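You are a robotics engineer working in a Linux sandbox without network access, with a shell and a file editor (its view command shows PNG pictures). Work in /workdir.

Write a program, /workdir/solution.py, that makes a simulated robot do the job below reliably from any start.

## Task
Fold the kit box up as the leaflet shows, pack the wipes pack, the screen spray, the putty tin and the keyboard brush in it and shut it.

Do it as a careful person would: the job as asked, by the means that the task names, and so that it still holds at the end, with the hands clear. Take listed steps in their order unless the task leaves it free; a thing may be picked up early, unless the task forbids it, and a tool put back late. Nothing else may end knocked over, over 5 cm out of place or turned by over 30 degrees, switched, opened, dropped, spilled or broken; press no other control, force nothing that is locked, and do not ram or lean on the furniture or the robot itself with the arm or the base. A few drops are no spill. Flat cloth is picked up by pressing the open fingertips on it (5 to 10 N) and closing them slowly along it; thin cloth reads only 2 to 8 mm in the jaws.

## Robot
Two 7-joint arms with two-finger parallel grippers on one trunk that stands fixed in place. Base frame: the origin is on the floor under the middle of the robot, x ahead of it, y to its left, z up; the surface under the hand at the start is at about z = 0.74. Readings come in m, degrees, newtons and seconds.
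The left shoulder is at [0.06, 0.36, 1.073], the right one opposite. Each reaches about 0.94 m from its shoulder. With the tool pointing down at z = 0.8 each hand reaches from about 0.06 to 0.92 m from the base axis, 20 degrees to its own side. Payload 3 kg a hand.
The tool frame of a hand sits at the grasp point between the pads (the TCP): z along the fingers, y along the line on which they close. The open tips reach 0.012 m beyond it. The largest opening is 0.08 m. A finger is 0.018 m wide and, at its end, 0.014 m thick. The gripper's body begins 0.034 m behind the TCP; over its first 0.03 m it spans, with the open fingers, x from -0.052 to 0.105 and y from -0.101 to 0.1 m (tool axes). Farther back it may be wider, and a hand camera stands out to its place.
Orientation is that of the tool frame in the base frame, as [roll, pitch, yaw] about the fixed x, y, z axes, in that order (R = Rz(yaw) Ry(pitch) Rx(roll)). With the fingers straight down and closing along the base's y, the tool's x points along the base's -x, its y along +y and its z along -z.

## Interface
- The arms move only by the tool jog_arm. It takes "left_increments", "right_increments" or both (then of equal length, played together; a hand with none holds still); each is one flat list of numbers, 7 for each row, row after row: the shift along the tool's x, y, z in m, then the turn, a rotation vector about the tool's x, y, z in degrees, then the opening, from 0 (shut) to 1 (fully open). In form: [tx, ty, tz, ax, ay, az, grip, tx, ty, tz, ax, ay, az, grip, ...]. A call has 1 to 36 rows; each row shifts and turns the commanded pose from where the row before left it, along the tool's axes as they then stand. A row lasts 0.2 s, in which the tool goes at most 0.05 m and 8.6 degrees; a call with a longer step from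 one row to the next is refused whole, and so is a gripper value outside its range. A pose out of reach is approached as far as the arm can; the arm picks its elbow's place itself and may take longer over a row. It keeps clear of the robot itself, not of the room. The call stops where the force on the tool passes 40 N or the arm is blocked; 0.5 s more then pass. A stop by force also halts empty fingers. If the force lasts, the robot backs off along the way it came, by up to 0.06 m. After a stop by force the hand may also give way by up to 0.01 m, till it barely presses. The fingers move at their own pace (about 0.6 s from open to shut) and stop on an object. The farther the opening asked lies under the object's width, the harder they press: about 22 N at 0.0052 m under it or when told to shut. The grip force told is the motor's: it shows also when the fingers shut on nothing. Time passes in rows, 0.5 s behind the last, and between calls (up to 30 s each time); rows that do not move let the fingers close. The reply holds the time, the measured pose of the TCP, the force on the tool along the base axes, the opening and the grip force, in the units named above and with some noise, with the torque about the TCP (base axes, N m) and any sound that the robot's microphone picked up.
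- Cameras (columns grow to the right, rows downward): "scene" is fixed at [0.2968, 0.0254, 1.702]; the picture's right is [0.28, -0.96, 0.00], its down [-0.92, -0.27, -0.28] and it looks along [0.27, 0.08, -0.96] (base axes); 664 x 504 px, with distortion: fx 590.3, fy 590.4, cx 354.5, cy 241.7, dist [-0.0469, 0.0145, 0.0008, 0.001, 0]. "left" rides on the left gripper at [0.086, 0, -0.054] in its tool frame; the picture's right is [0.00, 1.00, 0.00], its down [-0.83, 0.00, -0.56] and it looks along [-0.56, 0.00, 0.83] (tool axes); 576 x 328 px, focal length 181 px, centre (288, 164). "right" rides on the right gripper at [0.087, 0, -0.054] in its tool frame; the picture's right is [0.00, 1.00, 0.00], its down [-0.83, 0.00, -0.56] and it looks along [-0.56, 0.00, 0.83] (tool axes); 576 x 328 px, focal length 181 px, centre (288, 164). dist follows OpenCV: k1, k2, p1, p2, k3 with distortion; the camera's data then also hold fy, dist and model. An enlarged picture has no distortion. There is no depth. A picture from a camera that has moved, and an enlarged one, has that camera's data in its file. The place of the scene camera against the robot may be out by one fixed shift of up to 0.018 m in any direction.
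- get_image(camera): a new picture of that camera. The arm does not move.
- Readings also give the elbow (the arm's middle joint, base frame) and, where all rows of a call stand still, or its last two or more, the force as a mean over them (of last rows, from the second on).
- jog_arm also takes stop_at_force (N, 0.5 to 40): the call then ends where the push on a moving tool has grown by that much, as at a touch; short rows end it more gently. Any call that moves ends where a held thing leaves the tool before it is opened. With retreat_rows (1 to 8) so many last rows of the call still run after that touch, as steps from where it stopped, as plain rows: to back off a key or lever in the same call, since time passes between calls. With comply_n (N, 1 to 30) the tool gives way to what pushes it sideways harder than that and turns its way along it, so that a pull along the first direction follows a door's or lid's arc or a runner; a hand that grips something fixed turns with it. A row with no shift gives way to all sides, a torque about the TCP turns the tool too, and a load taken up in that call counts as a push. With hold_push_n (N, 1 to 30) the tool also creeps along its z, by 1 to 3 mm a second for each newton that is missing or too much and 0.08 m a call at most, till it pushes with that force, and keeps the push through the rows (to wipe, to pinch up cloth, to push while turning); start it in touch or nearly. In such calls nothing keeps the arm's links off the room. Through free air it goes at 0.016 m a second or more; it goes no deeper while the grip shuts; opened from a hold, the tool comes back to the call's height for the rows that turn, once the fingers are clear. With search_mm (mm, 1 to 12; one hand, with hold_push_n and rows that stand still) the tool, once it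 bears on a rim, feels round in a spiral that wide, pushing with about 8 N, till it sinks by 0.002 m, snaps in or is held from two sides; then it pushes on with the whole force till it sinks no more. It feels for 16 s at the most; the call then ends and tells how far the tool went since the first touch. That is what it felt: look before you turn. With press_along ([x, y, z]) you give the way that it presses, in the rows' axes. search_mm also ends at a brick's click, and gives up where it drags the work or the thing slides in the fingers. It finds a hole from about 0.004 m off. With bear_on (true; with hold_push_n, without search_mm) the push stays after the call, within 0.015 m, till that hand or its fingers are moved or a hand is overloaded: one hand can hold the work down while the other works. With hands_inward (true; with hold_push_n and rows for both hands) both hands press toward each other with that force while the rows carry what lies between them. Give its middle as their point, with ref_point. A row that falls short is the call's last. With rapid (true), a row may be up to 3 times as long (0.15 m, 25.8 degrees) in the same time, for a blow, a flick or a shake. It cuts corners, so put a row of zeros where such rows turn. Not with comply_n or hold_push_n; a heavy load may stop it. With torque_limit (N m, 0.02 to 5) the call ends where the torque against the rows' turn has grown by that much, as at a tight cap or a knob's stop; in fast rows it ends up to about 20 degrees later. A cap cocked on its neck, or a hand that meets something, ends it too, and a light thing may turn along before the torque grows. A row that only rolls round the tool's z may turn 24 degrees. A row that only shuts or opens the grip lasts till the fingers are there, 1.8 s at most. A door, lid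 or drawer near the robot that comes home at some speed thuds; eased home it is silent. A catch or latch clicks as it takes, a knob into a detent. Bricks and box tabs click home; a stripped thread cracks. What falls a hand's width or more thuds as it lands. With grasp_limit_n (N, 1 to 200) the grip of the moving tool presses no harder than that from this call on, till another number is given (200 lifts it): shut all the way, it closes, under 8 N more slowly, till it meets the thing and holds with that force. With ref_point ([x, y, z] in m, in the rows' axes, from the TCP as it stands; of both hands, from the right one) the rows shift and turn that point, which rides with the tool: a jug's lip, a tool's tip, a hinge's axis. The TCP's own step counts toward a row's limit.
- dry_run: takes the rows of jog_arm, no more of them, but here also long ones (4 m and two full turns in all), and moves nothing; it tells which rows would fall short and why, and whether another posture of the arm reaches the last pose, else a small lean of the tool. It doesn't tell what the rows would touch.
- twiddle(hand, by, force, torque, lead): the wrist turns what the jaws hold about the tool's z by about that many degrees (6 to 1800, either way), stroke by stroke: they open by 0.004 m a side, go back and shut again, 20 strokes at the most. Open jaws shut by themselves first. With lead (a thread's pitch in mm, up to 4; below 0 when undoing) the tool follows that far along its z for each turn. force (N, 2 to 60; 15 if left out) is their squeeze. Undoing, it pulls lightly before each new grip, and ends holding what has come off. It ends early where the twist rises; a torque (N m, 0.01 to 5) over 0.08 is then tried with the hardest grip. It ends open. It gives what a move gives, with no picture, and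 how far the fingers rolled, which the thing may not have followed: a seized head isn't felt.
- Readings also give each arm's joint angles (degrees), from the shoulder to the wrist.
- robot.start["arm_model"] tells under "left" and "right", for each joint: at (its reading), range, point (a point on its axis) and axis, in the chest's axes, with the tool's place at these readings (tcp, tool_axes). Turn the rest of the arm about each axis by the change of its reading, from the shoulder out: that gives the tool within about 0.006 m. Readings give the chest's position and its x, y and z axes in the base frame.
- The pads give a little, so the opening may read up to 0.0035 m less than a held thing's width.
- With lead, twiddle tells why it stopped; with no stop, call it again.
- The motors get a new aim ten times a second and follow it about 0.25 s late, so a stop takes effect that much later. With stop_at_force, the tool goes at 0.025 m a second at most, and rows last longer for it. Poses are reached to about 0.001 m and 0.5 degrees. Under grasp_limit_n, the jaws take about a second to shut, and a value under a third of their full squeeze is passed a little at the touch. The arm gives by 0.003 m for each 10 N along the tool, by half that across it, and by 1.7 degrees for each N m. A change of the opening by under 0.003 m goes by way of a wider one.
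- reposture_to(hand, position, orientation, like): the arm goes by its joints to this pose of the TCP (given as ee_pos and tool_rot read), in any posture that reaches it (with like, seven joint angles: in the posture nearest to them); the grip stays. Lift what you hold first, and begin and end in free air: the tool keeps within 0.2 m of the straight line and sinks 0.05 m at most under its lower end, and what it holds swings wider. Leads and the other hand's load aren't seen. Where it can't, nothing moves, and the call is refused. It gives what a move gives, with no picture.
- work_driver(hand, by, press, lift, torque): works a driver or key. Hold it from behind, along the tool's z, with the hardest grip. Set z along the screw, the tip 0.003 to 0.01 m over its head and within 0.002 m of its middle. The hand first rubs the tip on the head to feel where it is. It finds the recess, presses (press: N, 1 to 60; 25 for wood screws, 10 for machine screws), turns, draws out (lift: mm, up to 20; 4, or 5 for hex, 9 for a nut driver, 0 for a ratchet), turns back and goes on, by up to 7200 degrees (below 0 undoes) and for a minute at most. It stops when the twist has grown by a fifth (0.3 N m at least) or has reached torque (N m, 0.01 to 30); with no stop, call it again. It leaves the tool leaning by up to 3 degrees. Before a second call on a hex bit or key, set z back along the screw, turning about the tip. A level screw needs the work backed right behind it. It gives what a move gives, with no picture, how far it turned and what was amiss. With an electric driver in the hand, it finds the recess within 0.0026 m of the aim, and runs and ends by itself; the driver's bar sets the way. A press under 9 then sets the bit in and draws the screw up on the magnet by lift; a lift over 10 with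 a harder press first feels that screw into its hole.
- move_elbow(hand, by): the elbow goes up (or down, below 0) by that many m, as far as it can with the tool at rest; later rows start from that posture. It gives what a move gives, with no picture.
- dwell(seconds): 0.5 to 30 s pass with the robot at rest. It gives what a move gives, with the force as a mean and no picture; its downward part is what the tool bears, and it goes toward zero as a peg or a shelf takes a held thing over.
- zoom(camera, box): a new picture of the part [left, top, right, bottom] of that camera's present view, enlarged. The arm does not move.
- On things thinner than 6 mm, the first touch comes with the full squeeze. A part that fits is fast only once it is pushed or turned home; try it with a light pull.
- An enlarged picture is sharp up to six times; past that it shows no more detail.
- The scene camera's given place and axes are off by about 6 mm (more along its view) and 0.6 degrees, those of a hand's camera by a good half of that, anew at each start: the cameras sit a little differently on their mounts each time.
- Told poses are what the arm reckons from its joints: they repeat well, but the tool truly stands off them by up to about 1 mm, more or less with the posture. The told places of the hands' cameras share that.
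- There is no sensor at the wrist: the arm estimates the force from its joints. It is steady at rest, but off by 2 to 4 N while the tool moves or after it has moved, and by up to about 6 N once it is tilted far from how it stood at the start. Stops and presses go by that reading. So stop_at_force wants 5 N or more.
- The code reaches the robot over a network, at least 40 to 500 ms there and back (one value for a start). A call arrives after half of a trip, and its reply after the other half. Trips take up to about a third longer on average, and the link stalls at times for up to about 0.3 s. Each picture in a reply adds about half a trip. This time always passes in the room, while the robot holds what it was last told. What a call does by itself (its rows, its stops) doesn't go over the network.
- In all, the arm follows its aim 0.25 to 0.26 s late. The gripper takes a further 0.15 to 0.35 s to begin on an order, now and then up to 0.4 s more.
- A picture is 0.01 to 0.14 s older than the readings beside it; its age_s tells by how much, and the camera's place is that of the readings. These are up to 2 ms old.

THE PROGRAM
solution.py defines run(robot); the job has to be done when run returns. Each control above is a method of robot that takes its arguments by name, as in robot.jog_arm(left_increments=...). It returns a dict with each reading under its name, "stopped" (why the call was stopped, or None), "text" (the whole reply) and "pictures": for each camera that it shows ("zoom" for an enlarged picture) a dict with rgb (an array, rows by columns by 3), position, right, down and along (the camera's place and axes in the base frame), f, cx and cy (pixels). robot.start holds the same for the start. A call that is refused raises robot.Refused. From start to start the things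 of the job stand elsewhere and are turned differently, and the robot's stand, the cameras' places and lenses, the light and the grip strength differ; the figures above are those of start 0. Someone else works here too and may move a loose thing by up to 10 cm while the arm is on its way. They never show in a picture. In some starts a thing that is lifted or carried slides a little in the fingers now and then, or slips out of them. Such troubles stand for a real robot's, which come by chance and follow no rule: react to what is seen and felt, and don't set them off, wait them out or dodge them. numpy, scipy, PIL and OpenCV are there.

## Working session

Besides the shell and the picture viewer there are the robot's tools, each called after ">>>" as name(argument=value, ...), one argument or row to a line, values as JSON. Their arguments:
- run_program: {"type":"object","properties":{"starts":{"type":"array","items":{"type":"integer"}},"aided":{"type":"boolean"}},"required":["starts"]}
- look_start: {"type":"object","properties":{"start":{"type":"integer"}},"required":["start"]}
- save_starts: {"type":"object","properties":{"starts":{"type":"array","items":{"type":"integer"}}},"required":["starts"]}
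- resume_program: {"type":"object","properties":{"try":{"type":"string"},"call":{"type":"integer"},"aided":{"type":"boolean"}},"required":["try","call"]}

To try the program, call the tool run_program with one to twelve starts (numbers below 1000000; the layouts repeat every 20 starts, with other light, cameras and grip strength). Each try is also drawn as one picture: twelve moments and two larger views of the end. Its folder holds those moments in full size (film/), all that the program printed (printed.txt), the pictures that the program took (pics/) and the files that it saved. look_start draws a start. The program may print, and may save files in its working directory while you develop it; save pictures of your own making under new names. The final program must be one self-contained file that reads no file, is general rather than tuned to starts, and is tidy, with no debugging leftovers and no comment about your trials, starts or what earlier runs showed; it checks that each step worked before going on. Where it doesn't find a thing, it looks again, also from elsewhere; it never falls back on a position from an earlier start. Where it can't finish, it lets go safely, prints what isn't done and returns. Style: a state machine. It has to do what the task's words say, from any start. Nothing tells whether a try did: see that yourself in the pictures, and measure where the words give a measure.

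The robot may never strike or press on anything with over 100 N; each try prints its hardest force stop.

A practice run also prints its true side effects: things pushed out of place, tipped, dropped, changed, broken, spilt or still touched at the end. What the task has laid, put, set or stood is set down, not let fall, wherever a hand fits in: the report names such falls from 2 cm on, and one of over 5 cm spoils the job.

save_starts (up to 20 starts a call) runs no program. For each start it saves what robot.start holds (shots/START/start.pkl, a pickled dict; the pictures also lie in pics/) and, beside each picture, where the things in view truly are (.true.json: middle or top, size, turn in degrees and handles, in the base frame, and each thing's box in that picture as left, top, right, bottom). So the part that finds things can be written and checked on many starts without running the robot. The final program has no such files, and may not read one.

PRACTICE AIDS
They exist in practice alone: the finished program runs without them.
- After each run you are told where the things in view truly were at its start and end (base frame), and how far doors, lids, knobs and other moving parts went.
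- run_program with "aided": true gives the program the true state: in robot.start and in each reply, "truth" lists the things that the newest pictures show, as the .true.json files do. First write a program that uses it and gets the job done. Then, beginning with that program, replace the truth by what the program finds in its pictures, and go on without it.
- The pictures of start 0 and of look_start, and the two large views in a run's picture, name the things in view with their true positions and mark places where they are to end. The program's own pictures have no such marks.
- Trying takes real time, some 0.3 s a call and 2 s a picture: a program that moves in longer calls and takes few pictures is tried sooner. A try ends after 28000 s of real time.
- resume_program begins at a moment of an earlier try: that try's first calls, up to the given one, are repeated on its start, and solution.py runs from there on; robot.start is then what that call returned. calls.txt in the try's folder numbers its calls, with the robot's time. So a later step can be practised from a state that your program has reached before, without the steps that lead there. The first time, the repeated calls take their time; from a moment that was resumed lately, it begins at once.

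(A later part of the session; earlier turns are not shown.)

```bash
cd /workdir && cat src/b_vision.py
```

```text
# ------------------------------------------------------------------------------------ vision

def sample(image, uv):
    uv = uv.astype(np.float32)
    return cv2.remap(image, uv[..., 0], uv[..., 1], cv2.INTER_LINEAR)


class Camera:
    """What is known of one camera beyond its data sheet: its mounting error and its white."""

    def __init__(self, shift_sigma, turn_sigma):
        self.sigma = vec(shift_sigma, shift_sigma, 2 * shift_sigma, *[turn_sigma] * 3)
        self.mount = np.zeros(6)
        self.white = None


class View:
    """A picture with its camera's place."""

    def __init__(self, picture, camera, robot_parts=()):
        self.camera = camera
        self.told = (np.array(picture['position']) * 1000,
                     np.column_stack([picture[axis] for axis in ('right', 'down', 'along')]))
        self.focal = vec(picture['f'], picture.get('fy') or picture['f'])
        self.centre = vec(picture['cx'], picture['cy']) - 0.5
        self.dist = picture.get('dist')
        self.raw = cv2.GaussianBlur(picture['rgb'].astype(np.float32), (0, 0), 0.7)
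        self.shape = self.raw.shape[:2]
        self.free = self.mask_robot(robot_parts)
        if camera.white is None:
            camera.white = self.guess_white()
        self.balance()

    def guess_white(self):
        """The colour of the table: that of the bright pixels which are least tinged."""
        pixels = self.raw[::3, ::3].reshape(-1, 3) + 1
        pixels = pixels[pixels.min(1) > np.percentile(pixels.min(1), 85)]
        tinge = pixels[:, 0] / pixels[:, 2]
        white = np.median(pixels[tinge <= np.percentile(tinge, 60)], axis=0)
        return white / white[1]

    def balance(self):
        """Derives the measures of how much each pixel looks like card."""
        self.rgb = self.raw / self.camera.white.astype(np.float32)
        r, g, b = np.moveaxis(self.rgb + 4, 2, 0)
        self.brown, self.green = r - g, g
        red, yellow = np.log(r / g), np.log(g / b)
        card = np.minimum((red - 0.085) / 0.03, (yellow - 0.11) / 0.05)
        card = np.minimum(card, np.minimum((0.42 - red) / 0.05, (0.8 - yellow) / 0.1))
        self.card = np.clip(card, -1, 1) * self.free * np.clip((g - 15) / 15, 0, 1)

    def place(self, mount=None):
        mount = self.camera.mount if mount is None else mount
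        p, R = self.told
        return p + R @ mount[:3], R @ from_rotvec(mount[3:])

    def project(self, points, place=None):
        p, R = place or self.place()
        local = (points - p) @ R
        xy = local[..., :2] / np.maximum(local[..., 2:], 10)
        if self.dist is not None:
            k1, k2, p1, p2, k3 = self.dist
            xy = np.clip(xy, -1.5, 1.5)
            x, y = xy[..., 0], xy[..., 1]
            r2 = x * x + y * y
            radial = 1 + r2 * (k1 + r2 * (k2 + r2 * k3))
            xy = np.stack([x * radial + 2 * p1 * x * y + p2 * (r2 + 2 * x * x),
                           y * radial + p1 * (r2 + 2 * y * y) + 2 * p2 * x * y], -1)
        return xy * self.focal + self.centre

    def ground(self, uv, height):
        """The point at this height over the table that a pixel shows, and the pixels per mm there."""
        p, R = self.place()
        ray = ((uv - self.centre) / self.focal) @ R[:, :2].T + R[:, 2]
        depth = (TABLE + height - p[2]) / np.minimum(ray[..., 2], -0.05)
        return p + depth[..., None] * ray, self.focal[0] / np.maximum(depth, 10)

    def leave_out_wood(self, table):
        """Masks the bench to the right of the table, whose wood has the colour of card."""
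        points, _ = self.ground(np.dstack(np.indices(self.shape)[::-1]), 0)
        kept = (points[..., 1] > table.right - 4) | (points[..., 0] < table.near - 20)
        self.free, self.card = self.free * kept, self.card * kept

    def silhouette(self, solids):
        """Mask of the pixels that these convex solids cover."""
        mask, place = np.zeros(self.shape, np.uint8), self.place()
        for corners in solids:
            if ((corners - place[0]) @ place[1][:, 2]).max() > 15:
                uv = np.clip(self.project(corners, place), -4000, 4000)
                cv2.fillConvexPoly(mask, cv2.convexHull((uv * 8).astype(np.int32)), 1, shift=3)
        return mask

    def mask_robot(self, parts):
        """1 where the robot does not hide the room."""
        p, R = self.place()
        cube = np.array([(x, y, z) for x in (-1, 1) for y in (-1, 1) for z in (-0.4, 0.4)]) @ R.T
        solids = []
        for a, b, radius in parts:
            centres = np.linspace(a, b, 6)
            centres = centres[(centres - p) @ R[:, 2] > radius + 10]
            if len(centres):
                solids.append((centres[[0, -1], None] + cube * radius).reshape(-1, 3))
        return 1 - self.silhouette(solids).astype(np.float32)

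    def overlap(self, box):
        """How well the box's outline covers the card in the picture."""
        return float((self.card * self.silhouette(box.solids())).sum())

    def edge_matches(self, box, reach):
        """Pairs points on the box's outline with the card's edge, within reach mm of them."""
        place, placed, outline = self.place(), box.placements(), self.silhouette(box.solids())
        steps, matches = np.linspace(-1, 1, 25), {}
        for name, (points, directions) in RIMS.items():
            R, p = placed[name]
            room = points @ R.T + p
            bottom, top = self.project(room, place), self.project(room + CARD * R[:, 2], place)
            normal = (self.project(room + directions @ R.T, place) - bottom)[:, ::-1] * (1, -1)
            normal /= np.linalg.norm(normal, axis=1, keepdims=True) + 1e-9
            middle = self.project(SLABS[name].mean(0) @ R.T + p, place)
            normal *= np.sign((((bottom + top) / 2 - middle) * normal).sum(1))[:, None]
            upper = ((top - bottom) * normal).sum(1) > 0
            uv = np.where(upper[:, None], top, bottom)
            depth = (room - place[0]) @ place[1][:, 2]
            scale = self.focal[0] / np.maximum(depth, 30)
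            span = np.maximum(reach * scale, 3.0)
            line = uv[:, None] + normal[:, None] * (span[:, None] * steps)[..., None]
            covered = sample(outline, line)
            usable = ((depth > 30) & (covered[:, -4:].max(1) == 0) & (covered[:, :4].min(1) == 1)
                      & (sample(self.free, line).min(1) > 0.99))
            brown, card, green = (sample(image, line) for image in (self.brown, self.card, self.green))
            lit = green[:, :3].mean(1, keepdims=True)
            dark = green[:, -3:].max(1) < 0.55 * lit[:, 0]
            brown = np.where(dark[:, None], np.minimum(green, lit), brown)
            drop = brown[:, :-4] - brown[:, 4:]
            peak = drop.argmax(1)
            weight = np.maximum(drop - 0.5 * drop.max(1, keepdims=True), 0)
            weight *= abs(np.arange(drop.shape[1]) - peak[:, None]) <= 6
            offset = (weight * steps[2:-2]).sum(1) / (weight.sum(1) + 1e-9) * span
            found = usable & (card[:, :3].mean(1) > 0.3) & (dark | (card[:, -3:].mean(1) < 0.1))
            if usable.any():
                matches[name] = Match((points + np.outer(upper, CARD * Z))[found], normal[found],
                                      ((uv * normal).sum(1) + offset)[found], scale[found], usable.sum())
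        return matches

    def from_above(self, image, xs, ys, height=0.0):
        """An image of this view laid flat on a level plane; rows run along x, columns along y."""
        grid = np.stack([*np.meshgrid(xs, ys, indexing='ij'), np.full((len(xs), len(ys)), TABLE + height)], -1)
        p, R = self.place()
        ahead = (grid - p) @ R[:, 2] > 20
        return sample(image, np.where(ahead[..., None], self.project(grid), -10))


Match = namedtuple('Match', 'points normals targets scales sought')
Fit = namedtuple('Fit', 'box share count')


def fit_box(views, box, spreads, reaches=(8, 4, 2.5), cameras=()):
    """Fits the values named in spreads (each with its prior spread), and these cameras' mounts."""
    names = list(spreads)
    prior = vec(*[box.value(n) for n in names], *[0] * (6 * len(cameras)))
    sigma = np.concatenate([list(spreads.values())] + [camera.sigma for camera in cameras])
    state = np.concatenate([prior[:len(names)]] + [camera.mount for camera in cameras])

    def misses(values):
        placed = box.changed(dict(zip(names, values))).placements()
        mounts = dict(zip(cameras, values[len(names):].reshape(-1, 6)))
        result = []
        for view, matches in zip(views, found):
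            room = np.concatenate([m.points @ placed[n][0].T + placed[n][1] for n, m in matches.items()])
            normals, targets, scales = (np.concatenate([m[i] for m in matches.values()]) for i in (1, 2, 3))
            uv = view.project(room, view.place(mounts.get(view.camera)))
            result.append(((uv * normals).sum(1) - targets) / np.minimum(scales, 1.5))
        return np.concatenate(result)

    for reach in reaches:
        found = [view.edge_matches(box, reach) for view in views]
        views, found = [v for v, m in zip(views, found) if m], [m for m in found if m]
        if not views or len(misses(state)) < 20:
            return Fit(box, 0.0, 0)

        def residuals(values):
            miss = misses(values)
            return np.r_[miss / (1 + (miss / (reach / 4)) ** 2) ** 0.35, (values - prior) / sigma]

        state = least_squares(residuals, state, x_scale=sigma, max_nfev=12).x
        box = box.changed(dict(zip(names, state)))
        for camera, mount in zip(cameras, state[len(names):].reshape(-1, 6)):
            camera.mount = mount
    count = int((abs(misses(state)) < 1.5).sum())
    return Fit(box, count / sum(m.sought for matches in found for m in matches.values()), count)


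def scan_fold(views, box, name, angles):
    """The angle of one crease that best explains the views; among equals, the expected one."""
    angles = np.array(angles, float)
    scores = np.array([sum(view.overlap(box.changed({name: a})) for view in views) for a in angles])
    return float(angles[np.argmax(scores - 0.5 * abs(angles - box.folds[name]))])


def search_box(view, folds, hand=None, cell=4.0):
    """Finds the box anywhere on the table by matching its footprint with the card in view."""
    xs, ys = np.arange(50, 1150, cell), np.arange(-700, 700, cell)
    card = view.from_above(view.card, xs, ys)
    size, best = int(380 / cell), (-np.inf,)
    for yaw in range(-90, 90, 4):
        for sign in (hand,) if hand else (1, -1):
            inside = np.zeros((2 * size + 1,) * 2, np.uint8)
            for corners in Box(0, 0, yaw, sign, folds).solids():
                cv2.fillConvexPoly(inside, cv2.convexHull(np.int32(np.round(corners[:, 1::-1] / cell) + size)), 1)
            border = cv2.dilate(inside, np.ones((11, 11), np.uint8)) - inside
            score = cv2.filter2D(card, -1, inside - np.float32(2.5) * border, borderType=cv2.BORDER_CONSTANT)
            i, j = np.unravel_index(score.argmax(), score.shape)
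            best = max(best, (score[i, j], xs[i], ys[j], yaw, sign))
    return Box(*best[1:], folds)


def climb(views, box):
    """Shifts and turns the box step by step to where its outline covers the most card."""
    def score(candidate):
        return sum(view.overlap(candidate) for view in views)

    best = score(box)
    for size in (24, 12, 6, 3):
        for _ in range(8):
            c, s = cs(box.yaw)
            swing = math.radians(size / 4) * 80 * box.hand
            steps = [(size * c, size * s, 0), (-size * s, size * c, 0), (swing * c, swing * s, size / 4)]
            trials = [box.changed({'x': box.x + k * x, 'y': box.y + k * y, 'yaw': box.yaw + k * yaw})
                      for x, y, yaw in steps for k in (1, -1)]
            scores = [score(trial) for trial in trials]
            if max(scores) <= best:
                break
            best, box = max(scores), trials[int(np.argmax(scores))]
    return box
```

```bash
cd /workdir && cat src/c_arms.py
```

```text
# -------------------------------------------------------------------------------------- arms

Pose = namedtuple('Pose', 'p R opening', defaults=(None, None, None))
TIP = vec(0, 0, 12)
FINGER_WIDTH, FINGER_THICKNESS, FULL_OPENING = 17.2, 14.3, 80.0
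ELBOW_OUT, ELBOW_IN = 50.0, -42.0
ROWS = 36


class Chain:
    """The kinematics of one arm."""

    def __init__(self, hand, start):
        model = start['arm_model'][hand]
        self.side = 1 if hand == 'left' else -1
        self.chest = (np.array(start['chest axes']).T, np.array(start['chest position']) * 1000)
        self.joints = list(zip(np.array(model['axis']), np.array(model['point']) * 1000, model['at']))
        self.tool = (np.array(model['tcp']) * 1000, np.array(model['tool_axes']).T)
        self.limits = np.array(model['range']).T
        self.shoulder = self.forward(model['at'])[1][0]

    def forward(self, angles):
        """The tool's pose, and a point on and the direction of each joint's axis."""
        R, p = self.chest
        points, axes = [], []
        for (axis, point, reading), angle in zip(self.joints, angles):
            points.append(R @ point + p)
            axes.append(R @ axis)
            turn = rot(axis, angle - reading)
            R, p = R @ turn, p + R @ (point - turn @ point)
        return Pose(R @ self.tool[0] + p, R @ self.tool[1]), points, axes

    def elbow_circle(self, points):
        """How far the elbow is swung outward from its highest place, and the rise of its circle."""
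        line = unit(points[4] - points[0])
        up = unit(Z - line * line[2])
        high, out = (points[3] - points[0]) @ up, (points[3] - points[0]) @ np.cross(up, line) * self.side
        return math.degrees(math.atan2(out, high)), math.hypot(out, high) * up[2]

    def solve(self, pose, swivel=ELBOW_OUT):
        """Joint angles for a pose with the elbow swung out this far, and by how much they miss it."""
        def misses(angles):
            tool, points, _ = self.forward(angles)
            return np.r_[tool.p - pose.p, 2 * to_rotvec(pose.R.T @ tool.R),
                         0.2 * (self.elbow_circle(points)[0] - swivel)]

        heading = wrap(math.degrees(math.atan2(-pose.R[1, 0], -pose.R[0, 0])) * self.side + 90) - 90
        low, high = self.limits[0] + 4, self.limits[1] - 4
        if swivel > 0:
            low[1] = 8
        else:
            high[1] = -8
        guess = np.clip([-40, swivel, 75, 130, -swivel, 50, 5 + swivel + heading], low + 1, high - 1)
        result = least_squares(misses, guess, bounds=(low, high), max_nfev=40)
        return result.x, float(np.linalg.norm(result.fun[:6]))

    def cramped(self, pose):
        """Whether, with the elbow out, the forearm would meet the arm's own foot at this pose."""
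        _, points, axes = self.forward(self.solve(pose)[0])
        return np.linalg.norm((points[4] - 90 * axes[5] - points[0])[:2]) < 205

    def parts(self, angles, tool, opening):
        """Capsules (two ends and a radius) that enclose the arm and its hand."""
        _, points, axes = self.forward(angles)
        shoulder, elbow, wrist = points[0], points[3], points[4]
        back, across = axes[4] * np.sign(axes[4] @ (elbow - wrist)), -axes[5]
        hand = [((0, 0, -240), (0, 0, -120), 46), ((0, 75, -64), (0, -75, -64), 31),
                ((88, 0, -56), (50, 0, -80), 19), ((-41, 0, -50), (-41, 0, -80), 16)]
        hand += [((0, s * (opening / 2 + 7), 2), (0, s * (opening / 2 + 18), -32), 13) for s in (1, -1)]
        return [(shoulder, elbow, 75), (wrist + 360 * back, wrist + 240 * back, 60),
                (wrist + 200 * back + 75 * across, wrist + 90 * across, 35),
                (wrist - 20 * across, wrist + 80 * across, 50), (wrist, tool.p - 207 * tool.R[:, 2], 48)
                ] + [(tool.p + tool.R @ a, tool.p + tool.R @ b, radius) for a, b, radius in hand]


class Arms:
    """Moves the arms through way points given in the base frame."""

    def __init__(self, robot):
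        self.robot = robot
        self.reading = robot.start
        self.chains = {hand: Chain(hand, robot.start) for hand in HANDS}
        self.aim = {hand: self.pose(hand) for hand in HANDS}
        self.swivel = dict.fromkeys(HANDS, ELBOW_OUT)
        self.clicks = 0
        self.carrying = False

    def call(self, control, **arguments):
        try:
            reply = getattr(self.robot, control)(**arguments)
        except self.robot.Refused as refusal:
            raise Trouble(f'{control} was refused: {refusal}') from refusal
        if 'left_ee_pos' in reply:
            self.reading = reply
        self.clicks += sum(line.count('click') for line in reply['text'].splitlines() if 'heard' in line)
        return reply

    def pose(self, hand):
        R = Rotation.from_euler('xyz', self.reading[f'{hand}_tool_rot'], degrees=True).as_matrix()
        return Pose(np.array(self.reading[f'{hand}_ee_pos']) * 1000, R, min(self.opening(hand), FULL_OPENING))

    def opening(self, hand):
        return self.reading[f'{hand}_width'] * 1000

    def force(self, hand):
        return np.array(self.reading[f'{hand}_ft_force'])

    def angles(self, hand):
        return self.reading[f'{hand}_joint angles']

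    def parts(self):
        return [part for hand in HANDS
                for part in self.chains[hand].parts(self.angles(hand), self.pose(hand), self.opening(hand))]

    def take_aim(self, hand):
        """Takes the measured pose as the one that further steps start from."""
        self.aim[hand] = self.pose(hand)._replace(opening=self.aim[hand].opening)

    def shifted(self, hand, shift, opening=None):
        return Pose(self.aim[hand].p + shift, None, opening)

    def plan_rows(self, paths, step, turn):
        """Cuts the paths into the same number of short steps for each hand."""
        rows = {hand: [self.aim[hand]] for hand in paths}
        for i in range(max(map(len, paths.values()))):
            legs = {}
            for hand, path in paths.items():
                now = rows[hand][-1]
                goal = Pose(*(old if new is None else new for old, new in zip(now, path[min(i, len(path) - 1)])))
                legs[hand] = (now, goal.p - now.p, to_rotvec(now.R.T @ goal.R), goal.opening)
            count = max(math.ceil(max(np.linalg.norm(shift) / step, np.linalg.norm(spin) / turn, 1) - 1e-6)
                        for _, shift, spin, _ in legs.values())
            for hand, (now, shift, spin, opening) in legs.items():
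                rows[hand] += [Pose(now.p + shift * k / count, now.R @ from_rotvec(spin * k / count), opening)
                               for k in range(1, count + 1)]
        return rows

    def move(self, paths, step=40.0, turn=8.0, rest=0, **options):
        """Plays the hands' paths together; a row goes at most step mm and turn degrees."""
        rows = {hand: poses + poses[-1:] * rest for hand, poses in self.plan_rows(paths, step, turn).items()}
        while len(next(iter(rows.values()))) > 1:
            increments = {
                f'{hand}_increments': [
                    float(value) for a, b in zip(poses, poses[1:ROWS + 1])
                    for value in (*(a.R.T @ (b.p - a.p) / 1000), *to_rotvec(a.R.T @ b.R), b.opening / FULL_OPENING)]
                for hand, poses in rows.items()}
            reply = self.call('jog_arm', **increments, **options)
            self.aim.update({hand: poses[:ROWS + 1][-1] for hand, poses in rows.items()})
            if not reply['stopped'] and 'out of reach' not in reply['text']:
                rows = {hand: poses[ROWS:] for hand, poses in rows.items()}
                continue
            for hand in paths:
                self.take_aim(hand)
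            if 'left the tool' not in (reply['stopped'] or '') or self.carrying:
                raise Trouble(f"a move ended early: {reply['stopped'] or 'out of reach'}")
            row = int(re.search(r'stopped in row (\d+)', reply['text']).group(1))
            rows = self.plan_rows({hand: poses[row:] for hand, poses in rows.items()}, step, turn)

    def lower(self, hand, pose, force=7):
        """Goes down to a pose, or until the hand meets something; tells how far over the pose it ended."""
        try:
            self.move({hand: [pose]}, step=4, stop_at_force=force)
        except Trouble:
            self.take_aim(hand)
        return self.aim[hand].p[2] - pose.p[2]

    def grip(self, hand, opening):
        self.move({hand: [Pose(opening=opening)]}, rest=1)

    def swing(self, hand, pose):
        """Goes by the joints to a pose in free air, arriving with the elbow in its place."""
        angles, _ = self.chains[hand].solve(pose, self.swivel[hand])
        reply = self.call('reposture_to', hand=hand, position=(pose.p / 1000).tolist(), like=angles.tolist(),
                          orientation=Rotation.from_matrix(pose.R).as_euler('xyz', degrees=True).tolist())
        self.take_aim(hand)
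        if reply['stopped']:
            raise Trouble(f"a swing ended early: {reply['stopped']}")

    def spread(self, *hands):
        """Swings the elbows out again, which keeps the two wrists apart."""
        for hand in hands or HANDS:
            chain, wanted = self.chains[hand], self.swivel[hand]
            swivel, rise = chain.elbow_circle(chain.forward(self.angles(hand))[1])
            if 0.08 < swivel / wanted < 0.8:
                self.call('move_elbow', hand=hand, by=rise * (cs(wanted)[0] - cs(swivel)[0]) / 1000)
            elif swivel / wanted <= 0.08 and self.aim[hand].p[2] > TABLE + 135:
                self.swing(hand, self.aim[hand])

    def press(self, hand, force, travel=8.0, direction=-Z, give=0.3):
        """Goes on in a direction until the hand bears with this force; tells whether it met something."""
        idle, first = self.force(hand), self.aim[hand].p
        for _ in range(12):
            borne = (idle - self.force(hand)) @ direction
            if abs(borne - force) < max(1.5, 0.12 * force):
                return True
            if borne < 2 and (self.aim[hand].p - first) @ direction > travel:
                return False
            advance = min(6.0, give * (force - borne) + (1.0 if borne < 2 else 0))
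            self.move({hand: [self.shifted(hand, advance * direction)]}, step=2, rest=1)
        return (idle - self.force(hand)) @ direction > force / 2
```

```bash
cd /workdir && cat src/d_things.py
```

```text
# --------------------------------------------------------------------- the table and the things

Table = namedtuple('Table', 'near right left')
Kind = namedtuple('Kind', 'hue hue_range saturation size body trim slot')
Spot = namedtuple('Spot', 'p R')
Sighting = namedtuple('Sighting', 'spot miss scale')
Grasp = namedtuple('Grasp', 'hand pose shift')
Needs = namedtuple('Needs', 'yaw supported zones front_reach lid_reach')
GRIP_HEIGHT = 7.0
COMPASS = np.array([cs(a) for a in range(0, 360, 10)])
UP_AND_DOWN = COMPASS[abs(COMPASS[:, 0]) < 0.2]


def rounded(length, width, height, radius, bevel=0.0, x=0.0, y=0.0):
    """The corners of a block with rounded upright edges and bevelled level ones, standing on (x, y)."""
    return np.array([(x + (radius - inset) * c + np.sign(c) * (length / 2 - radius),
                      y + (radius - inset) * s + np.sign(s) * (width / 2 - radius), z)
                     for z, inset in ((0, bevel), (bevel, 0), (height - bevel, 0), (height, bevel))
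                     for c, s in map(cs, np.arange(11.25, 360, 22.5))])


# In packing order. Each has its length along x; body is its coloured part and trim the rest.
THINGS = {
    'keyboard brush': Kind(5, 11, 0.45, (60, 32, 18), rounded(60, 18, 18, 3, 2, y=-7),
                           rounded(54, 12, 14, 1, y=10), (38, -29)),
    'putty tin': Kind(47, 7, 0.62, (44, 44, 21), rounded(44, 44, 21, 22, 1), None, (45, 30)),
    'screen spray': Kind(212, 10, 0.4, (83, 30, 20), rounded(62, 30, 20, 7, 4, x=-10.5),
                         rounded(19, 16, 17, 1, x=32), (-27, 37)),
    'wipes pack': Kind(115, 28, 0.3, (70, 46, 20), rounded(70, 46, 20, 4, 3), None, (-33, -22)),
}


def find_table(views, box, cell=4.0):
    """The rectangle round the box that holds the most white and the least else."""
    xs, ys = np.arange(120, box.x + 130, cell), np.arange(box.y - 600, box.y + 600, cell)
    white = 0
    for view in views:
        high, low = view.rgb.max(2), view.rgb.min(2)
        plain = (low > 0.8 * high) & (low > 0.35 * np.percentile(low, 95))
        seen = view.free * (1 - cv2.dilate(view.silhouette(box.solids()), np.ones((5, 5), np.uint8)))
        white = white + view.from_above(np.float32(np.where(plain, 1, -1) * seen), xs, ys)
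    sums = (np.clip(white, -1, 1) - 0.05)[::-1].cumsum(0)[::-1].cumsum(1)
    half = len(ys) // 2
    i = (sums[:, half:].max(1) - sums[:, :half].min(1)).argmax()
    right, left = sums[i, :half].argmin(), half + sums[i, half:].argmax()
    return Table(xs[i] - cell / 2, ys[right] + cell / 2, ys[left] + cell / 2)


def patch(view, kind, height, wanted):
    """The hull of the largest patch of a thing's colour at a wanted place, and that place."""
    hue, saturation, value = np.moveaxis(cv2.cvtColor(view.rgb, cv2.COLOR_RGB2HSV), 2, 0)
    tinged = (abs(wrap(hue - kind.hue)) < kind.hue_range) & (saturation > 0.6 * kind.saturation) & (value > 20)
    count, labels, _, centres = cv2.connectedComponentsWithStats(cv2.dilate(np.uint8(tinged), np.ones((5, 5), np.uint8)))
    sizes = np.bincount(labels[tinged & (saturation > kind.saturation)], minlength=count)
    for label in np.argsort(-sizes)[:6]:
        point, scale = view.ground(centres[label], height)
        if sizes[label] > max(15, 80 * scale ** 2) and wanted(point):
            return cv2.convexHull(np.int32(np.argwhere(tinged & (labels == label))[:, ::-1]))[:, 0], point
    return None, None


def fit_thing(view, kind, hull, guess, sigma, compass=COMPASS):
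    """Shifts and turns a thing, each way about as far as sigma allows, till its outline is the hull."""
    reach, place = (hull @ compass.T).max(0) + 0.5, view.place()
    scale = view.focal[0] / max((guess.p - place[0]) @ place[1][:, 2], 30)

    def spot(change):
        return Spot(guess.p + guess.R @ (sigma * change)[:3], guess.R @ from_rotvec((sigma * change)[3:]))

    def misses(change):
        p, R = spot(change)
        return ((view.project(p + kind.body @ R.T, place) @ compass.T).max(0) - reach) / scale

    change = least_squares(lambda c: np.r_[misses(c), c], np.zeros(6), loss='soft_l1', max_nfev=30).x
    return Sighting(spot(change), float(np.sqrt(np.mean(misses(change) ** 2))), scale)


def with_trim(view, kind, sighting):
    """Of the two ways round that a thing's body can lie, the one in which its trim shows."""
    spot, margin = sighting.spot, np.ones((int(3 * sighting.scale) // 2 * 2 + 3,) * 2, np.uint8)
    other = Spot(spot.p + spot.R @ (kind.body.mean(0) * (2, 2, 0)), spot.R @ rot(Z, 180))
    edges = np.hypot(*np.gradient(np.log(view.rgb.sum(2) + 30)))

    def region(place, corners):
        return cv2.dilate(view.silhouette([place.p + corners @ place.R.T]), margin)

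    def busy(place):
        shown = region(place, kind.trim) > region(spot, kind.body)
        return edges[shown].sum() / (shown.sum() + 10)

    return sighting._replace(spot=max((spot, other), key=busy))


def sight(view, name, wanted, floor=0.0):
    """Where a thing lies flat, floor mm over the table, if the view shows it at a wanted place."""
    kind = THINGS[name]
    hull, point = patch(view, kind, floor + kind.size[2] / 2, wanted)
    if hull is None:
        return None
    guesses = [Spot(point - R @ kind.body.mean(0), R) for R in (rot(Z, a) for a in (0, 60, 120))]
    best = min((fit_thing(view, kind, hull, guess, vec(30, 30, 0, 0, 0, 60)) for guess in guesses), key=lambda s: s.miss)
    return best if kind.trim is None else with_trim(view, kind, best)


def bulk(name, spot):
    """The corners of a whole thing where it lies."""
    length, width, height = THINGS[name].size
    return spot.p + rounded(length, width, height, width / 2 if length == width else 3) @ spot.R.T


class Relief:
    """How high the solids on the table reach, seen from above, and what comes close to them."""

    CELL, MARGINS = 2.0, (0, 2, 4, 6, 9)

    def __init__(self, solids):
        heights = np.zeros((600, 800), np.float32)
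        for corners in solids:
            for share in np.linspace(0, 1, 6):
                top = np.interp(share, (0, 1), (corners[:, 2].min(), corners[:, 2].max()))
                self.draw(heights, corners, top, top - np.ptp(corners[:, 2]) / 5)
        discs = (cv2.getStructuringElement(cv2.MORPH_ELLIPSE, (2 * r + 1,) * 2) for r in self.MARGINS)
        self.widened = [cv2.dilate(heights, disc) for disc in discs]

    def cells(self, points):
        return np.int32(np.round(points[..., 1::-1] / self.CELL)) + (400, 0)

    def draw(self, heights, corners, top, level):
        """Raises to top the cells under that part of a solid which lies over a level."""
        high, low = corners[corners[:, 2] >= level], corners[corners[:, 2] < level]
        shares = (high[:, None, 2] - level) / (high[:, None, 2] - low[:, 2])
        cuts = (high[:, None] + shares[..., None] * (low - high[:, None])).reshape(-1, 3)
        mask = np.zeros(heights.shape, np.uint8)
        cv2.fillConvexPoly(mask, cv2.convexHull(self.cells(np.r_[high, cuts])), 1)
        np.maximum(heights, mask * np.float32(top - TABLE), out=heights)

    def crowding(self, points):
        """0 for points that are well clear; the closer they come, the more."""
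        column, row = np.clip(self.cells(points), 0, (799, 599)).T
        return sum(weight * np.clip((heights[row, column] + TABLE - points[:, 2]).max() / 4, 0, 1)
                   for weight, heights in zip((60, 20, 8, 3, 1), self.widened))


def underside(opening):
    """Points on the fingers and on the lower faces of the hand, in tool axes."""
    fingers = [(x, s * (opening / 2 + out), z) for x in (-9, 0, 9) for s in (1, -1)
               for out, z in ((0, 12), (7, 12), (FINGER_THICKNESS, 12), (FINGER_THICKNESS + 4, 0))]
    body = [(x, y, -34) for x in (-28, 28) for y in range(-100, 101, 20)]
    camera = [(x, y, -38) for x in (50, 75, 105) for y in (-20, 0, 20)] + [(-57, y, -43) for y in (-15, 15)]
    return np.array(fingers, float), np.array(body + camera, float)


def choose_grasp(name, spot, hands, relief):
    """The grasp of a thing that keeps best clear of its neighbours and of the leaflet behind them.

    The open jaws may stand off the thing's middle; they then come to it while they close.
    """
    length, width, _ = THINGS[name].size
    heading = math.degrees(math.atan2(spot.R[1, 0], spot.R[0, 0]))
    options = []
    for rank, hand in enumerate(hands):
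        side = 1 if hand == 'left' else -1
        for turn in range(-120, 50, 15) if length == width else [wrap(side * heading + 42, 180) - 42]:
            R = upright(180 + side * turn)
            for opening in (width + 7, width + 14, min(width + 28, 78), 78):
                fingers, body = underside(opening)
                room = (opening - width) / 2 - 3.5
                for shift in (0, -room, room):
                    p = spot.p + (GRIP_HEIGHT + 12) * Z + shift * R[:, 1]
                    beyond = (p + body @ R.T)[:, 0].max() - spot.p[0]
                    cost = (2 * relief.crowding(p + fingers @ R.T) + relief.crowding(p + body @ R.T) / 2
                            + max(0, beyond - 80) / 2 + 6 / (room - abs(shift) + 1) + abs(shift) / 20
                            + 8 * rank + abs(turn + 15) / 50)
                    options.append((cost, Grasp(hand, Pose(p, R, opening), -shift * R[:, 1])))
    return min(options, key=lambda option: option[0])[1]


def choose_place(box, needs, table, solids, farthest, shoulders):
    """The place on the table that best meets a step's needs.

    The supported points of the box must lie on the table and its zones (far, front and back
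    limit) clear of the solids. Each reach is a point with its least and most distance from a shoulder.
    """
    x, y, yaw = np.meshgrid(np.arange(table.near + 60, 620, 6), np.arange(table.right, table.left, 8),
                            np.arange(-14.0, 15, 2))
    c, s = np.cos(np.radians(yaw)), np.sin(np.radians(yaw))

    def room(u, v):
        return x + c * u - s * v * box.hand, y + s * u + c * v * box.hand

    def over(amount):
        return np.maximum(amount, 0)

    cost = 0.02 * np.hypot(x - box.x, y - box.y) + 0.3 * (yaw * box.hand - needs.yaw) ** 2 + 3 * over(x - farthest)
    for point in needs.supported:
        px, py = room(*point)
        cost += 3 * over(np.maximum.reduce([table.near - px, table.right - py, py - table.left]) + 6)
    for shoulder, reaches in zip(shoulders, (needs.front_reach, needs.lid_reach)):
        for point, least, most in reaches:
            px, py = room(*point)
            distance = np.hypot(px - shoulder[0], py - shoulder[1])
            cost += 0.01 * (over(least - distance) ** 2 + over(distance - most) ** 2)
    for corners in solids:
        gap = np.inf
        for px, py in corners[16:32:2, :2]:
            u, v = c * (px - x) + s * (py - y), (c * (py - y) - s * (px - x)) * box.hand
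            for far, front, back in needs.zones:
                gap = np.minimum(gap, np.maximum.reduce([u - far, front - v, v - back]))
        cost += 3 * over(8 - gap) + 0.2 * over(50 - gap)
    best = np.unravel_index(cost.argmin(), cost.shape)
    return box.changed({'x': x[best], 'y': y[best], 'yaw': yaw[best]})
```

```bash
cd /workdir && sed -n 1,420p src/e_job.py
```

```text
# --------------------------------------------------------------------------------------- job

ALONG = upright(180)
TOWARD_FRONT, TOWARD_LID = upright(-90), upright(90)
TOE = vec(-FINGER_WIDTH / 2, 0, 12)
WALLS = [f'{side} wall' for side in SIDES.values()]
EARS = [name for name in PANELS if name.endswith('ear')]
LOCKED = WALLS + ['far front ear', 'near front ear', 'front', 'rim', 'inner']
WINGS = ['far wing', 'near wing']
LID_FLAPS = WINGS + ['flap']
CREASED = {'far wing': 75, 'near wing': 30, 'flap': 80}
RIM_Y, RIM_Z = -81.0, 52.0
WRIST = vec(0, 0, -207)
OVER_WALLS, OVER_LID = 68.0, 180.0
WING_ROOM = 73.0
ARM_REACH = 770.0
TRAY = [(0, -90), (80, -60), (-80, -60)]
FOR_CREASING = Needs(0, TRAY + [(-112, 175), (-112, 265), (45, 330), (-45, 330)], [(118, -118, 350), (145, 170, 300)],
                     [((0, 190), 0, 680)], [((-85, 335), 385, 900), ((176, 220), 0, 700)])
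FOR_SHUTTING = Needs(-7, TRAY + [(-80, 84)], [], [((0, -200), 400, 900)], [((-100, 330), 420, 900), ((-50, 60), 0, 640)])
GO_BACK = {'pick_thing': 'check_packing', 'pack_thing': 'check_packing', 'check_lid': 'shut_lid'}
Load = namedtuple('Load', 'hand way_back opening')


def lean(direction, angle):
    """Tilts an upright tool so that its wrist goes in a level direction."""
    return rot(np.cross(Z, direction), angle)


LEANING_OUT = lean(-Y, 33) @ TOWARD_FRONT


def inner_toe(s):
    """The fingertips' edge that faces the box when an ALONG hand stands on its side s."""
    return vec(s * FINGER_WIDTH / 2, 0, 12)


def edge_of(crease, length, fold):
    """Where (outward, height) the outer corner of a panel's free edge is at this fold."""
    c, s = cs(fold)
    return crease + length * c + CARD / 2 * s, CARD / 2 + length * s - CARD / 2 * c


def outside(first_length, first, total, reach, offset=CARD / 2):
    """(outward, height) of a point off the outer face of a panel that hangs on a first, folded one."""
    (c, s), (C, S) = cs(first), cs(total)
    return first_length * c + reach * C + offset * S, CARD / 2 + first_length * s + reach * S - offset * C


class Job:
    """The state machine: each state does one step, checks it and names the next state."""

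    def __init__(self, robot):
        self.robot = robot
        self.arms = Arms(robot)
        self.cameras = {'scene': Camera(10, 0.6), 'left': Camera(2.5, 0.3), 'right': Camera(2.5, 0.3)}
        self.box = self.table = self.farthest = None
        self.front_hand = self.lid_hand = None
        self.spots, self.packed = {}, []
        self.holding = False
        self.load = self.held = None

    def run(self, state='survey'):
        failures = {}
        while state != 'done':
            try:
                state = self.step(state)
            except Trouble as trouble:
                print(f"{state.replace('_', ' ')}: {trouble}")
                failures[state] = failures.get(state, 0) + 1
                self.let_go()
                if failures[state] > 3:
                    print(f"not done: {state.replace('_', ' ')} and the steps after it")
                    return
                state = GO_BACK.get(state, state)

    def step(self, state):
        return getattr(self, state)()

    # ------------------------------------------------------------------------------ helpers

    def at(self, point, R, opening=None, using=TIP):
        """The pose that puts a point of the tool on a point of the box frame."""
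        box = self.box
        return Pose(box.world(point - R @ using), box.axes @ R @ np.diag([1.0, box.hand, 1.0]), opening)

    def by(self, hand, x, y, z, opening=None):
        return self.arms.shifted(hand, self.box.axes @ vec(x, y, z), opening)

    def raised(self, hand, height, opening=None):
        """The hand's pose with its tips straight above, at this height at least."""
        return self.arms.shifted(hand, max(0.0, TABLE + height + 12 - self.arms.aim[hand].p[2]) * Z, opening)

    def expect(self, **folds):
        self.box = self.box.changed({name.replace('_', ' '): angle for name, angle in folds.items()})

    def view(self, camera):
        picture = self.arms.call('get_image', camera=camera)['pictures'][camera]
        view = View(picture, self.cameras[camera], self.arms.parts())
        if self.table:
            view.leave_out_wood(self.table)
        return view

    def look(self, scans=None, views=None):
        """Measures where the box is and the folds named in scans, each among its angles."""
        views, scans = views or [self.view(hand) for hand in HANDS], scans or {}
        spreads = {'x': 10, 'y': 10, 'yaw': 3}
        locked = LOCKED if self.box.folds['inner'] == 90 else ['rim', 'inner']
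        spreads.update({name: 4 for name, angle in self.box.folds.items() if angle and name not in locked})
        spreads.update(dict.fromkeys(scans, 6))

        def refine(box):
            box = box.changed({name: box.folds[name] for name in scans})
            if scans:
                place = fit_box(views, box, spreads, (12, 5)).box
                box = box.changed({name: place.value(name) for name in spreads if name not in scans})
                for name, angles in scans.items():
                    box = box.changed({name: scan_fold(views, box, name, angles)})
            return fit_box(views, box, spreads, (5, 2.5) if scans else (12, 5, 2.5))

        fit = refine(self.box)
        if fit.share < 0.7:
            fit = max(fit, refine(climb(views, self.box)), key=lambda f: f.count)
        if fit.share < 0.45 or fit.count < 40:
            raise Trouble('the box is not where it was')
        moved = max(np.linalg.norm(fit.box.world(p) - self.box.world(p)) for p in (-90 * Y, 250 * Y))
        self.box = fit.box
        return moved

    def approach(self, paths, scans=None):
        """Brings the hands to the ends of paths(), again if the box is then seen elsewhere."""
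        self.arms.spread()
        self.arms.move(paths())
        self.arms.spread()
        for _ in range(3):
            if self.look(scans) < 12:
                return
            self.arms.move({hand: path[-1:] for hand, path in paths().items()})
        raise Trouble('the box keeps moving')

    def hold(self, hand, point, R, force, opening=None, using=TIP, direction=-Z):
        """Sets the fingertips on a point of the card and keeps it pressed down."""
        self.arms.move({hand: [self.at(point + 14 * Z, R, opening, using), self.at(point + 2 * Z, R, None, using)]},
                       step=25, rest=1)
        if not self.arms.press(hand, force, direction=self.box.axes @ direction):
            raise Trouble('the holding hand found no card under it')

    def skim(self, hand, pose):
        """Slides the toe of pose(height, gap) up to an edge, as low as it goes freely; tells that height."""
        arms = self.arms
        for clearance in (0.9, 1.5, 2.1):
            arms.move({hand: [pose(14, 7), pose(2.5, 7)]}, step=25, rest=1)
            height = clearance + arms.aim[hand].p[2] - arms.pose(hand).p[2]
            try:
                arms.move({hand: [pose(height, 7)]}, step=0.6)
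                arms.move({hand: [pose(height, -3)]}, step=2.5, rest=1)
                return height
            except Trouble:
                arms.take_aim(hand)
        raise Trouble('the fingertips drag on the table')

    def let_go(self):
        """Puts back what a hand has taken up and lifts both hands clear of everything."""
        arms, load = self.arms, self.load
        self.holding, self.load, arms.carrying = False, None, False

        def rise(hand):
            arms.move({hand: [self.raised(hand, 190)]}, step=15)

        steps = [lambda hand=hand: rise(hand) for hand in HANDS if not load or hand != load.hand]
        if load:
            steps += [lambda: arms.move({load.hand: load.way_back}, step=20),
                      lambda: arms.grip(load.hand, load.opening), lambda: rise(load.hand)]
        for step in steps:
            try:
                step()
            except Trouble as trouble:
                print(f'letting go: {trouble}')

    def parked(self, hand):
        """A pose beside the table, out of the other hand's way and of the scene camera's view."""
        return Pose(vec(430, 470 * self.arms.chains[hand].side, TABLE + 240), ALONG, FULL_OPENING)

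    def watching(self, heading=90, x=0, apart=140, height=180):
        """Poses from which both hand cameras, turned outward to this heading, see the whole box."""
        return {hand: [self.at((x, 70 + s * apart, height), upright(s * heading), FULL_OPENING)]
                for hand, s in ((self.front_hand, -1), (self.lid_hand, 1))}

    def side_hands(self):
        """The hand for each side wall, chosen so that the arms do not cross."""
        hands = (self.lid_hand, self.front_hand)
        return dict(zip((1, -1), hands if self.box.yaw * self.box.hand > 3 else hands[::-1]))

    def stagger(self, hand):
        return 1 if hand == self.lid_hand else -1

    def set_near_elbow(self, swivel):
        """Swings the elbow of the hand at the near side wall to its other side, if it is not there."""
        arms, near, far = self.arms, self.side_hands()[-1], self.side_hands()[1]
        if arms.swivel[near] != swivel:
            arms.move({far: [self.raised(far, 120), self.at((130, 70 * self.stagger(far), 120), ALONG)],
                       near: [self.raised(near, 100)]})
            arms.swivel[near] = swivel
            arms.swing(near, self.at((-70, 40 * self.stagger(near), 150), ALONG))

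    def in_tray(self, point):
        return (abs(self.box.local(point)[:2]) < (SIDE_X, BACK_Y)).all()

    def on_table(self, point):
        return point[0] > self.table.near and self.table.right < point[1] < self.table.left

    def sight(self, view, name):
        return sight(view, name, self.in_tray, CARD) or sight(view, name, self.on_table)

    def note_things(self, views):
        """Notes where the views show the things; tells the names of those that they show well."""
        seen = []
        for name in THINGS:
            sightings = [s for s in (self.sight(view, name) for view in views) if s and s.miss < 3]
            if sightings:
                self.spots[name] = min(sightings, key=lambda s: (s.miss + 1) / s.scale).spot
                seen.append(name)
        return seen

    def find_things(self, names):
        """Looks for these things, from other places too, until all of them have been seen."""
        arms, missing = self.arms, set(names)
        for y, z in ((None, None), (470, 240), (180, 220), (330, 200)):
            if y:
                arms.move({hand: [self.raised(hand, OVER_LID),
                                  self.parked(hand)._replace(p=vec(self.box.x + 20, y * arms.chains[hand].side, TABLE + z))]
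                           for hand in HANDS})
            missing -= set(self.note_things([self.view(camera) for camera in self.cameras]))
            if not missing:
                return
        raise Trouble(f"not found: {', '.join(missing)}")

    # ------------------------------------------------------------------------------- states

    def survey(self):
        """Finds the blank and, from several views with each hand, the errors of the cameras' mounts."""
        arms = self.arms
        scene = self.view('scene')
        fit = fit_box([scene], search_box(scene, None), {'x': 20, 'y': 20, 'yaw': 4})
        if fit.count < 60:
            arms.move({hand: [self.parked(hand)] for hand in HANDS})
            raise Trouble('the blank is not in view')
        self.box = fit.box
        self.lid_hand, self.front_hand = HANDS[::self.box.hand]
        goals = {hand: path[0] for hand, path in self.watching().items()}
        gaps = {hand: np.linalg.norm(goals[hand].p - arms.aim[other].p) for hand, other in zip(HANDS, HANDS[::-1])}
        for hand in sorted(HANDS, key=gaps.get, reverse=True):
            arms.swing(hand, goals[hand])
        views = []
        for station in ((90,), (0, 45, 140, 190), (90, 0, 205, 100), (180, -45)):
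            arms.move(self.watching(*station))
            views += [self.view(hand) for hand in HANDS]
        spreads = {'x': 30, 'y': 30, 'yaw': 5}
        box = fit_box(views, climb(views, self.box), spreads, (20, 12)).box
        fit = fit_box(views, box, spreads, (12, 6, 3, 2.5), [self.cameras[hand] for hand in HANDS])
        if fit.share < 0.65:
            raise Trouble('the views of the blank do not agree')
        self.box = fit.box
        fit_box([scene], self.box, {}, (25, 12, 6, 3), [self.cameras['scene']])
        self.table = find_table([scene] + views, self.box)
        self.note_things([scene] + views)
        return 'start_side_walls'

    def start_side_walls(self):
        """Breaks the two side creases, so that both walls stand off the table."""
        near = self.side_hands()[-1]
        if self.arms.chains[near].cramped(self.at((-145, 24 * self.stagger(near), 20), ALONG)):
            self.set_near_elbow(ELBOW_IN)
        for _ in range(5):
            flatter = min(SIDES, key=lambda s: self.box.folds[f'{SIDES[s]} wall'])
            if self.box.folds[f'{SIDES[flatter]} wall'] > 12:
                return 'fold_side_walls'
            self.lever_side_wall(flatter)
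        raise Trouble('a side wall still lies flat')

    def lever_side_wall(self, s):
        """One hand pins the wall on side s while the other lifts the blank by the opposite edge."""
        arms, pinning, lifting = self.arms, self.side_hands()[s], self.side_hands()[-s]
        pin, pin_R = vec(s * 98, 24 * self.stagger(pinning), CARD), lean(s * X, 20 if s > 0 else 8) @ ALONG
        y = 24 * self.stagger(lifting)
        edge, height = edge_of(SIDE_X, SIDE_LEN, self.box.folds[f'{SIDES[-s]} wall'])
        self.approach(lambda: self.abreast({
            pinning: self.at(pin + 55 * Z, pin_R, FULL_OPENING, inner_toe(-s)),
            lifting: self.at((-s * 98, y, max(55, height + 25)), ALONG, 60, inner_toe(-s))}))
        contact = inner_toe(-s) - (min(height, 25) if height > 6 else 0) * Z

        def beside(z, gap=6.0):
            return self.at((-s * (edge + gap), y, z), ALONG, None, inner_toe(-s))

        arms.move({lifting: [beside(height + 18)]})
        if height <= 6:
            floor = self.skim(lifting, beside)
        else:
            floor = max(2.5, height - 25)
            arms.move({lifting: [beside(floor)]}, step=15)
            arms.move({lifting: [beside(floor, -3)]}, step=3)
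        self.hold(pinning, pin, pin_R, 24, using=inner_toe(-s), direction=pin_R[:, 2])
        if not arms.press(lifting, 10, 14, self.box.axes @ (s * X), give=0.45):
            raise Trouble('the lifting hand found no edge')
        crease = vec(s * SIDE_X, y, floor)
        spoke = self.box.local(arms.aim[lifting].p) + ALONG @ contact - crease

        def lifted(angle, slack=0.0):
            point = crease + rot(s * Y, angle) @ (spoke + slack * unit(spoke))
            return self.at(point, lean(X, angle / 5 if s < 0 else 0) @ ALONG, None, contact)

        arms.move({lifting: [lifted(a) for a in (1.5, *range(4, 49, 3))]}, step=12, rest=3)
        arms.move({lifting: [lifted(a) for a in (40, 34, 28, 22, 17)] + [lifted(13, 5), lifted(8, 9)]}, step=12)
        arms.move({pinning: [self.by(pinning, s, 0, 7), self.by(pinning, s * 3, 0, 19)]}, step=3)
        arms.move({pinning: [self.raised(pinning, 60)]})
        self.box = self.box.changed({f'{SIDES[s]} wall': 18.0})
        self.look(dict.fromkeys(WALLS, range(0, 60, 3)))

    def abreast(self, poses):
        """Paths to these poses on which the hands first part along x and then pass each other."""
        paths = {}
        for hand, pose in poses.items():
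            now, goal = self.box.local(self.arms.aim[hand].p), self.box.local(pose.p)
            paths[hand] = [pose._replace(p=self.box.world((max(goal[0], min(now[0], -100)), now[1], goal[2]))), pose]
        return paths

    def fold_side_walls(self):
        """Squeezes both side walls well past upright, so that they spring back to nearly upright."""
        arms, hands = self.arms, self.side_hands()
        start = {s: min(self.box.folds[f'{side} wall'], 70) for s, side in SIDES.items()}
        edges = {s: edge_of(SIDE_X, SIDE_LEN, start[s]) for s in SIDES}

        def toe(s, x, z, tilt=0.0):
            return self.at((s * x, 22 * self.stagger(hands[s]), z), lean(s * X, tilt) @ ALONG, 70, inner_toe(s))

        def pushing(s, fold, squeeze):
            if fold > 80:
                c, sine = cs(fold)
                z = min(32.0, 1.5 + 44 * sine - 1.5 * c)
                tilt = min(fold - 80, 55) * (0.55 if s > 0 else 0.38)
                x = SIDE_X + (1.5 + (z - 1.5) * c) / sine
                return toe(s, x - squeeze * sine, z + squeeze * c, tilt)
            x, z = edge_of(SIDE_X, SIDE_LEN, fold)
            return toe(s, x - squeeze, float(np.clip(z - min(13, edges[s][1] - 3), 3, 32)))

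        def both(steps):
            return {hands[s]: [pushing(s, max(fold, start[s]), squeeze) for fold, squeeze in steps] for s in SIDES}

        self.approach(lambda: self.abreast({hands[s]: toe(s, 100, max(55, edges[s][1] + 20)) for s in SIDES}))
        arms.move({hands[s]: [toe(s, edges[s][0] + 7, edges[s][1] + 16), pushing(s, start[s], -7)] for s in SIDES},
                  step=20)
        arms.move(both([(fold, 3) for fold in (0, 22, 30, 40, 50, 60, 70, 80, 92, 105, 118, 130)]), step=5)
        self.expect(far_wall=130, near_wall=130)
        before = self.box
        self.look(dict.fromkeys(WALLS, range(0, 150, 5)))
        x, y, _ = before.world(before.local(self.box.origin) * X)
        self.box = before.changed({'x': x, 'y': y})
        arms.move(both([(138, 3), (144, 4), (150, 5)]), step=3)
        arms.call('dwell', seconds=10)
        arms.move(both([(138, 0), (120, -3), (100, -3), (80, -4), (70, -10)]), step=10)
        arms.move({hands[s]: [toe(s, 100, 75)] for s in SIDES})
        self.expect(far_wall=88, near_wall=88, **dict.fromkeys(EARS, -16))
        self.look(dict.fromkeys(WALLS, range(0, 100, 4)))
        if min(self.box.folds[wall] for wall in WALLS) < 72:
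            raise Trouble('a side wall did not come up')
        self.set_near_elbow(ELBOW_OUT)
        return 'fold_front_ears'

    def sweep_ear(self, hand, s, end, top):
        """Sweeps an ear at the front (end -1) or back (end 1) of side wall s inward, up to top.

        The finger pushes low down and rises as it goes, so that the wall is not tipped inward.
        """
        name = f"{SIDES[s]} {'back' if end > 0 else 'front'} ear"
        slope = cs(self.box.folds[f'{SIDES[s]} wall'])[0]

        def behind(fold, gap=0.0, z=None, opening=30):
            c, sine = cs(fold)
            off = CARD / 2 + gap + (FINGER_THICKNESS + 5) * max(0.0, -c)
            point = (s * (SIDE_X + 15 * slope - 45 * sine + off * c), end * (EAR_Y + 45 * c + off * sine),
                     z or float(np.clip(12 + fold / 6, 12, 22)))
            R = lean(s * X, 5 * c) @ lean(end * Y, 15 + 5 * max(0.0, -c)) @ upright(90 * end)
            return self.at(point, R, opening, TOE + s * end * opening / 2 * Y)

        fold, rest = self.box.folds[name], 0.55 * top - 5
        first, clear = fold - 10 if fold > 15 else float(np.clip(fold - 10, -42, -26)), 8 + 35 * max(slope, 0)
        self.arms.move({hand: [behind(first, clear, 68, 44), behind(first, clear, 55, 44)]})
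        self.arms.move({hand: [behind(first, clear, None, 44)]}, step=15)
        self.arms.move({hand: [behind(a) for a in np.linspace(first + 10, top, 9)]}, step=15, rest=3)
        self.arms.move({hand: [behind(a) for a in np.linspace(top, rest - 10, 5)[1:]] + [behind(rest - 15, 6, 72)]},
                       step=22)
        self.box = self.box.changed({name: rest})

    def hold_base(self, goal, scans=None):
        """The lid hand holds the base down while the front hand goes to goal()."""
        front, lid = self.front_hand, self.lid_hand
        if self.holding:
            return self.arms.move({front: [goal()]})

        def apart():
            return {hand: [self.at((self.box.local(self.arms.aim[hand].p)[0] * 0.4, y, 140), ALONG)]
                    for hand, y in ((front, -130), (lid, 140))}

        self.arms.move({hand: [self.raised(hand, 75)] + path for hand, path in apart().items()})
        self.approach(lambda: {front: [goal()], lid: [self.at((42, 116, 85), ALONG, FULL_OPENING)]}, scans)
        self.hold(lid, vec(42, 116, CARD), ALONG, 17)
        self.holding = True

    def fold_front_ears(self):
        ears = {s: f'{side} front ear' for s, side in SIDES.items()}
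        scans = dict.fromkeys(ears.values(), range(-45, 100, 5))
        self.hold_base(lambda: self.at((0, -150, 110), TOWARD_FRONT, 44), scans)
        for s, ear in ears.items():
            if self.box.folds[ear] < 62:
                self.sweep_ear(self.front_hand, s, -1, 148)
        self.arms.move({self.front_hand: [self.at((0, -150, 110), TOWARD_FRONT)]})
        self.look(scans)
        if min(self.box.folds[ear] for ear in ears.values()) < 40:
```

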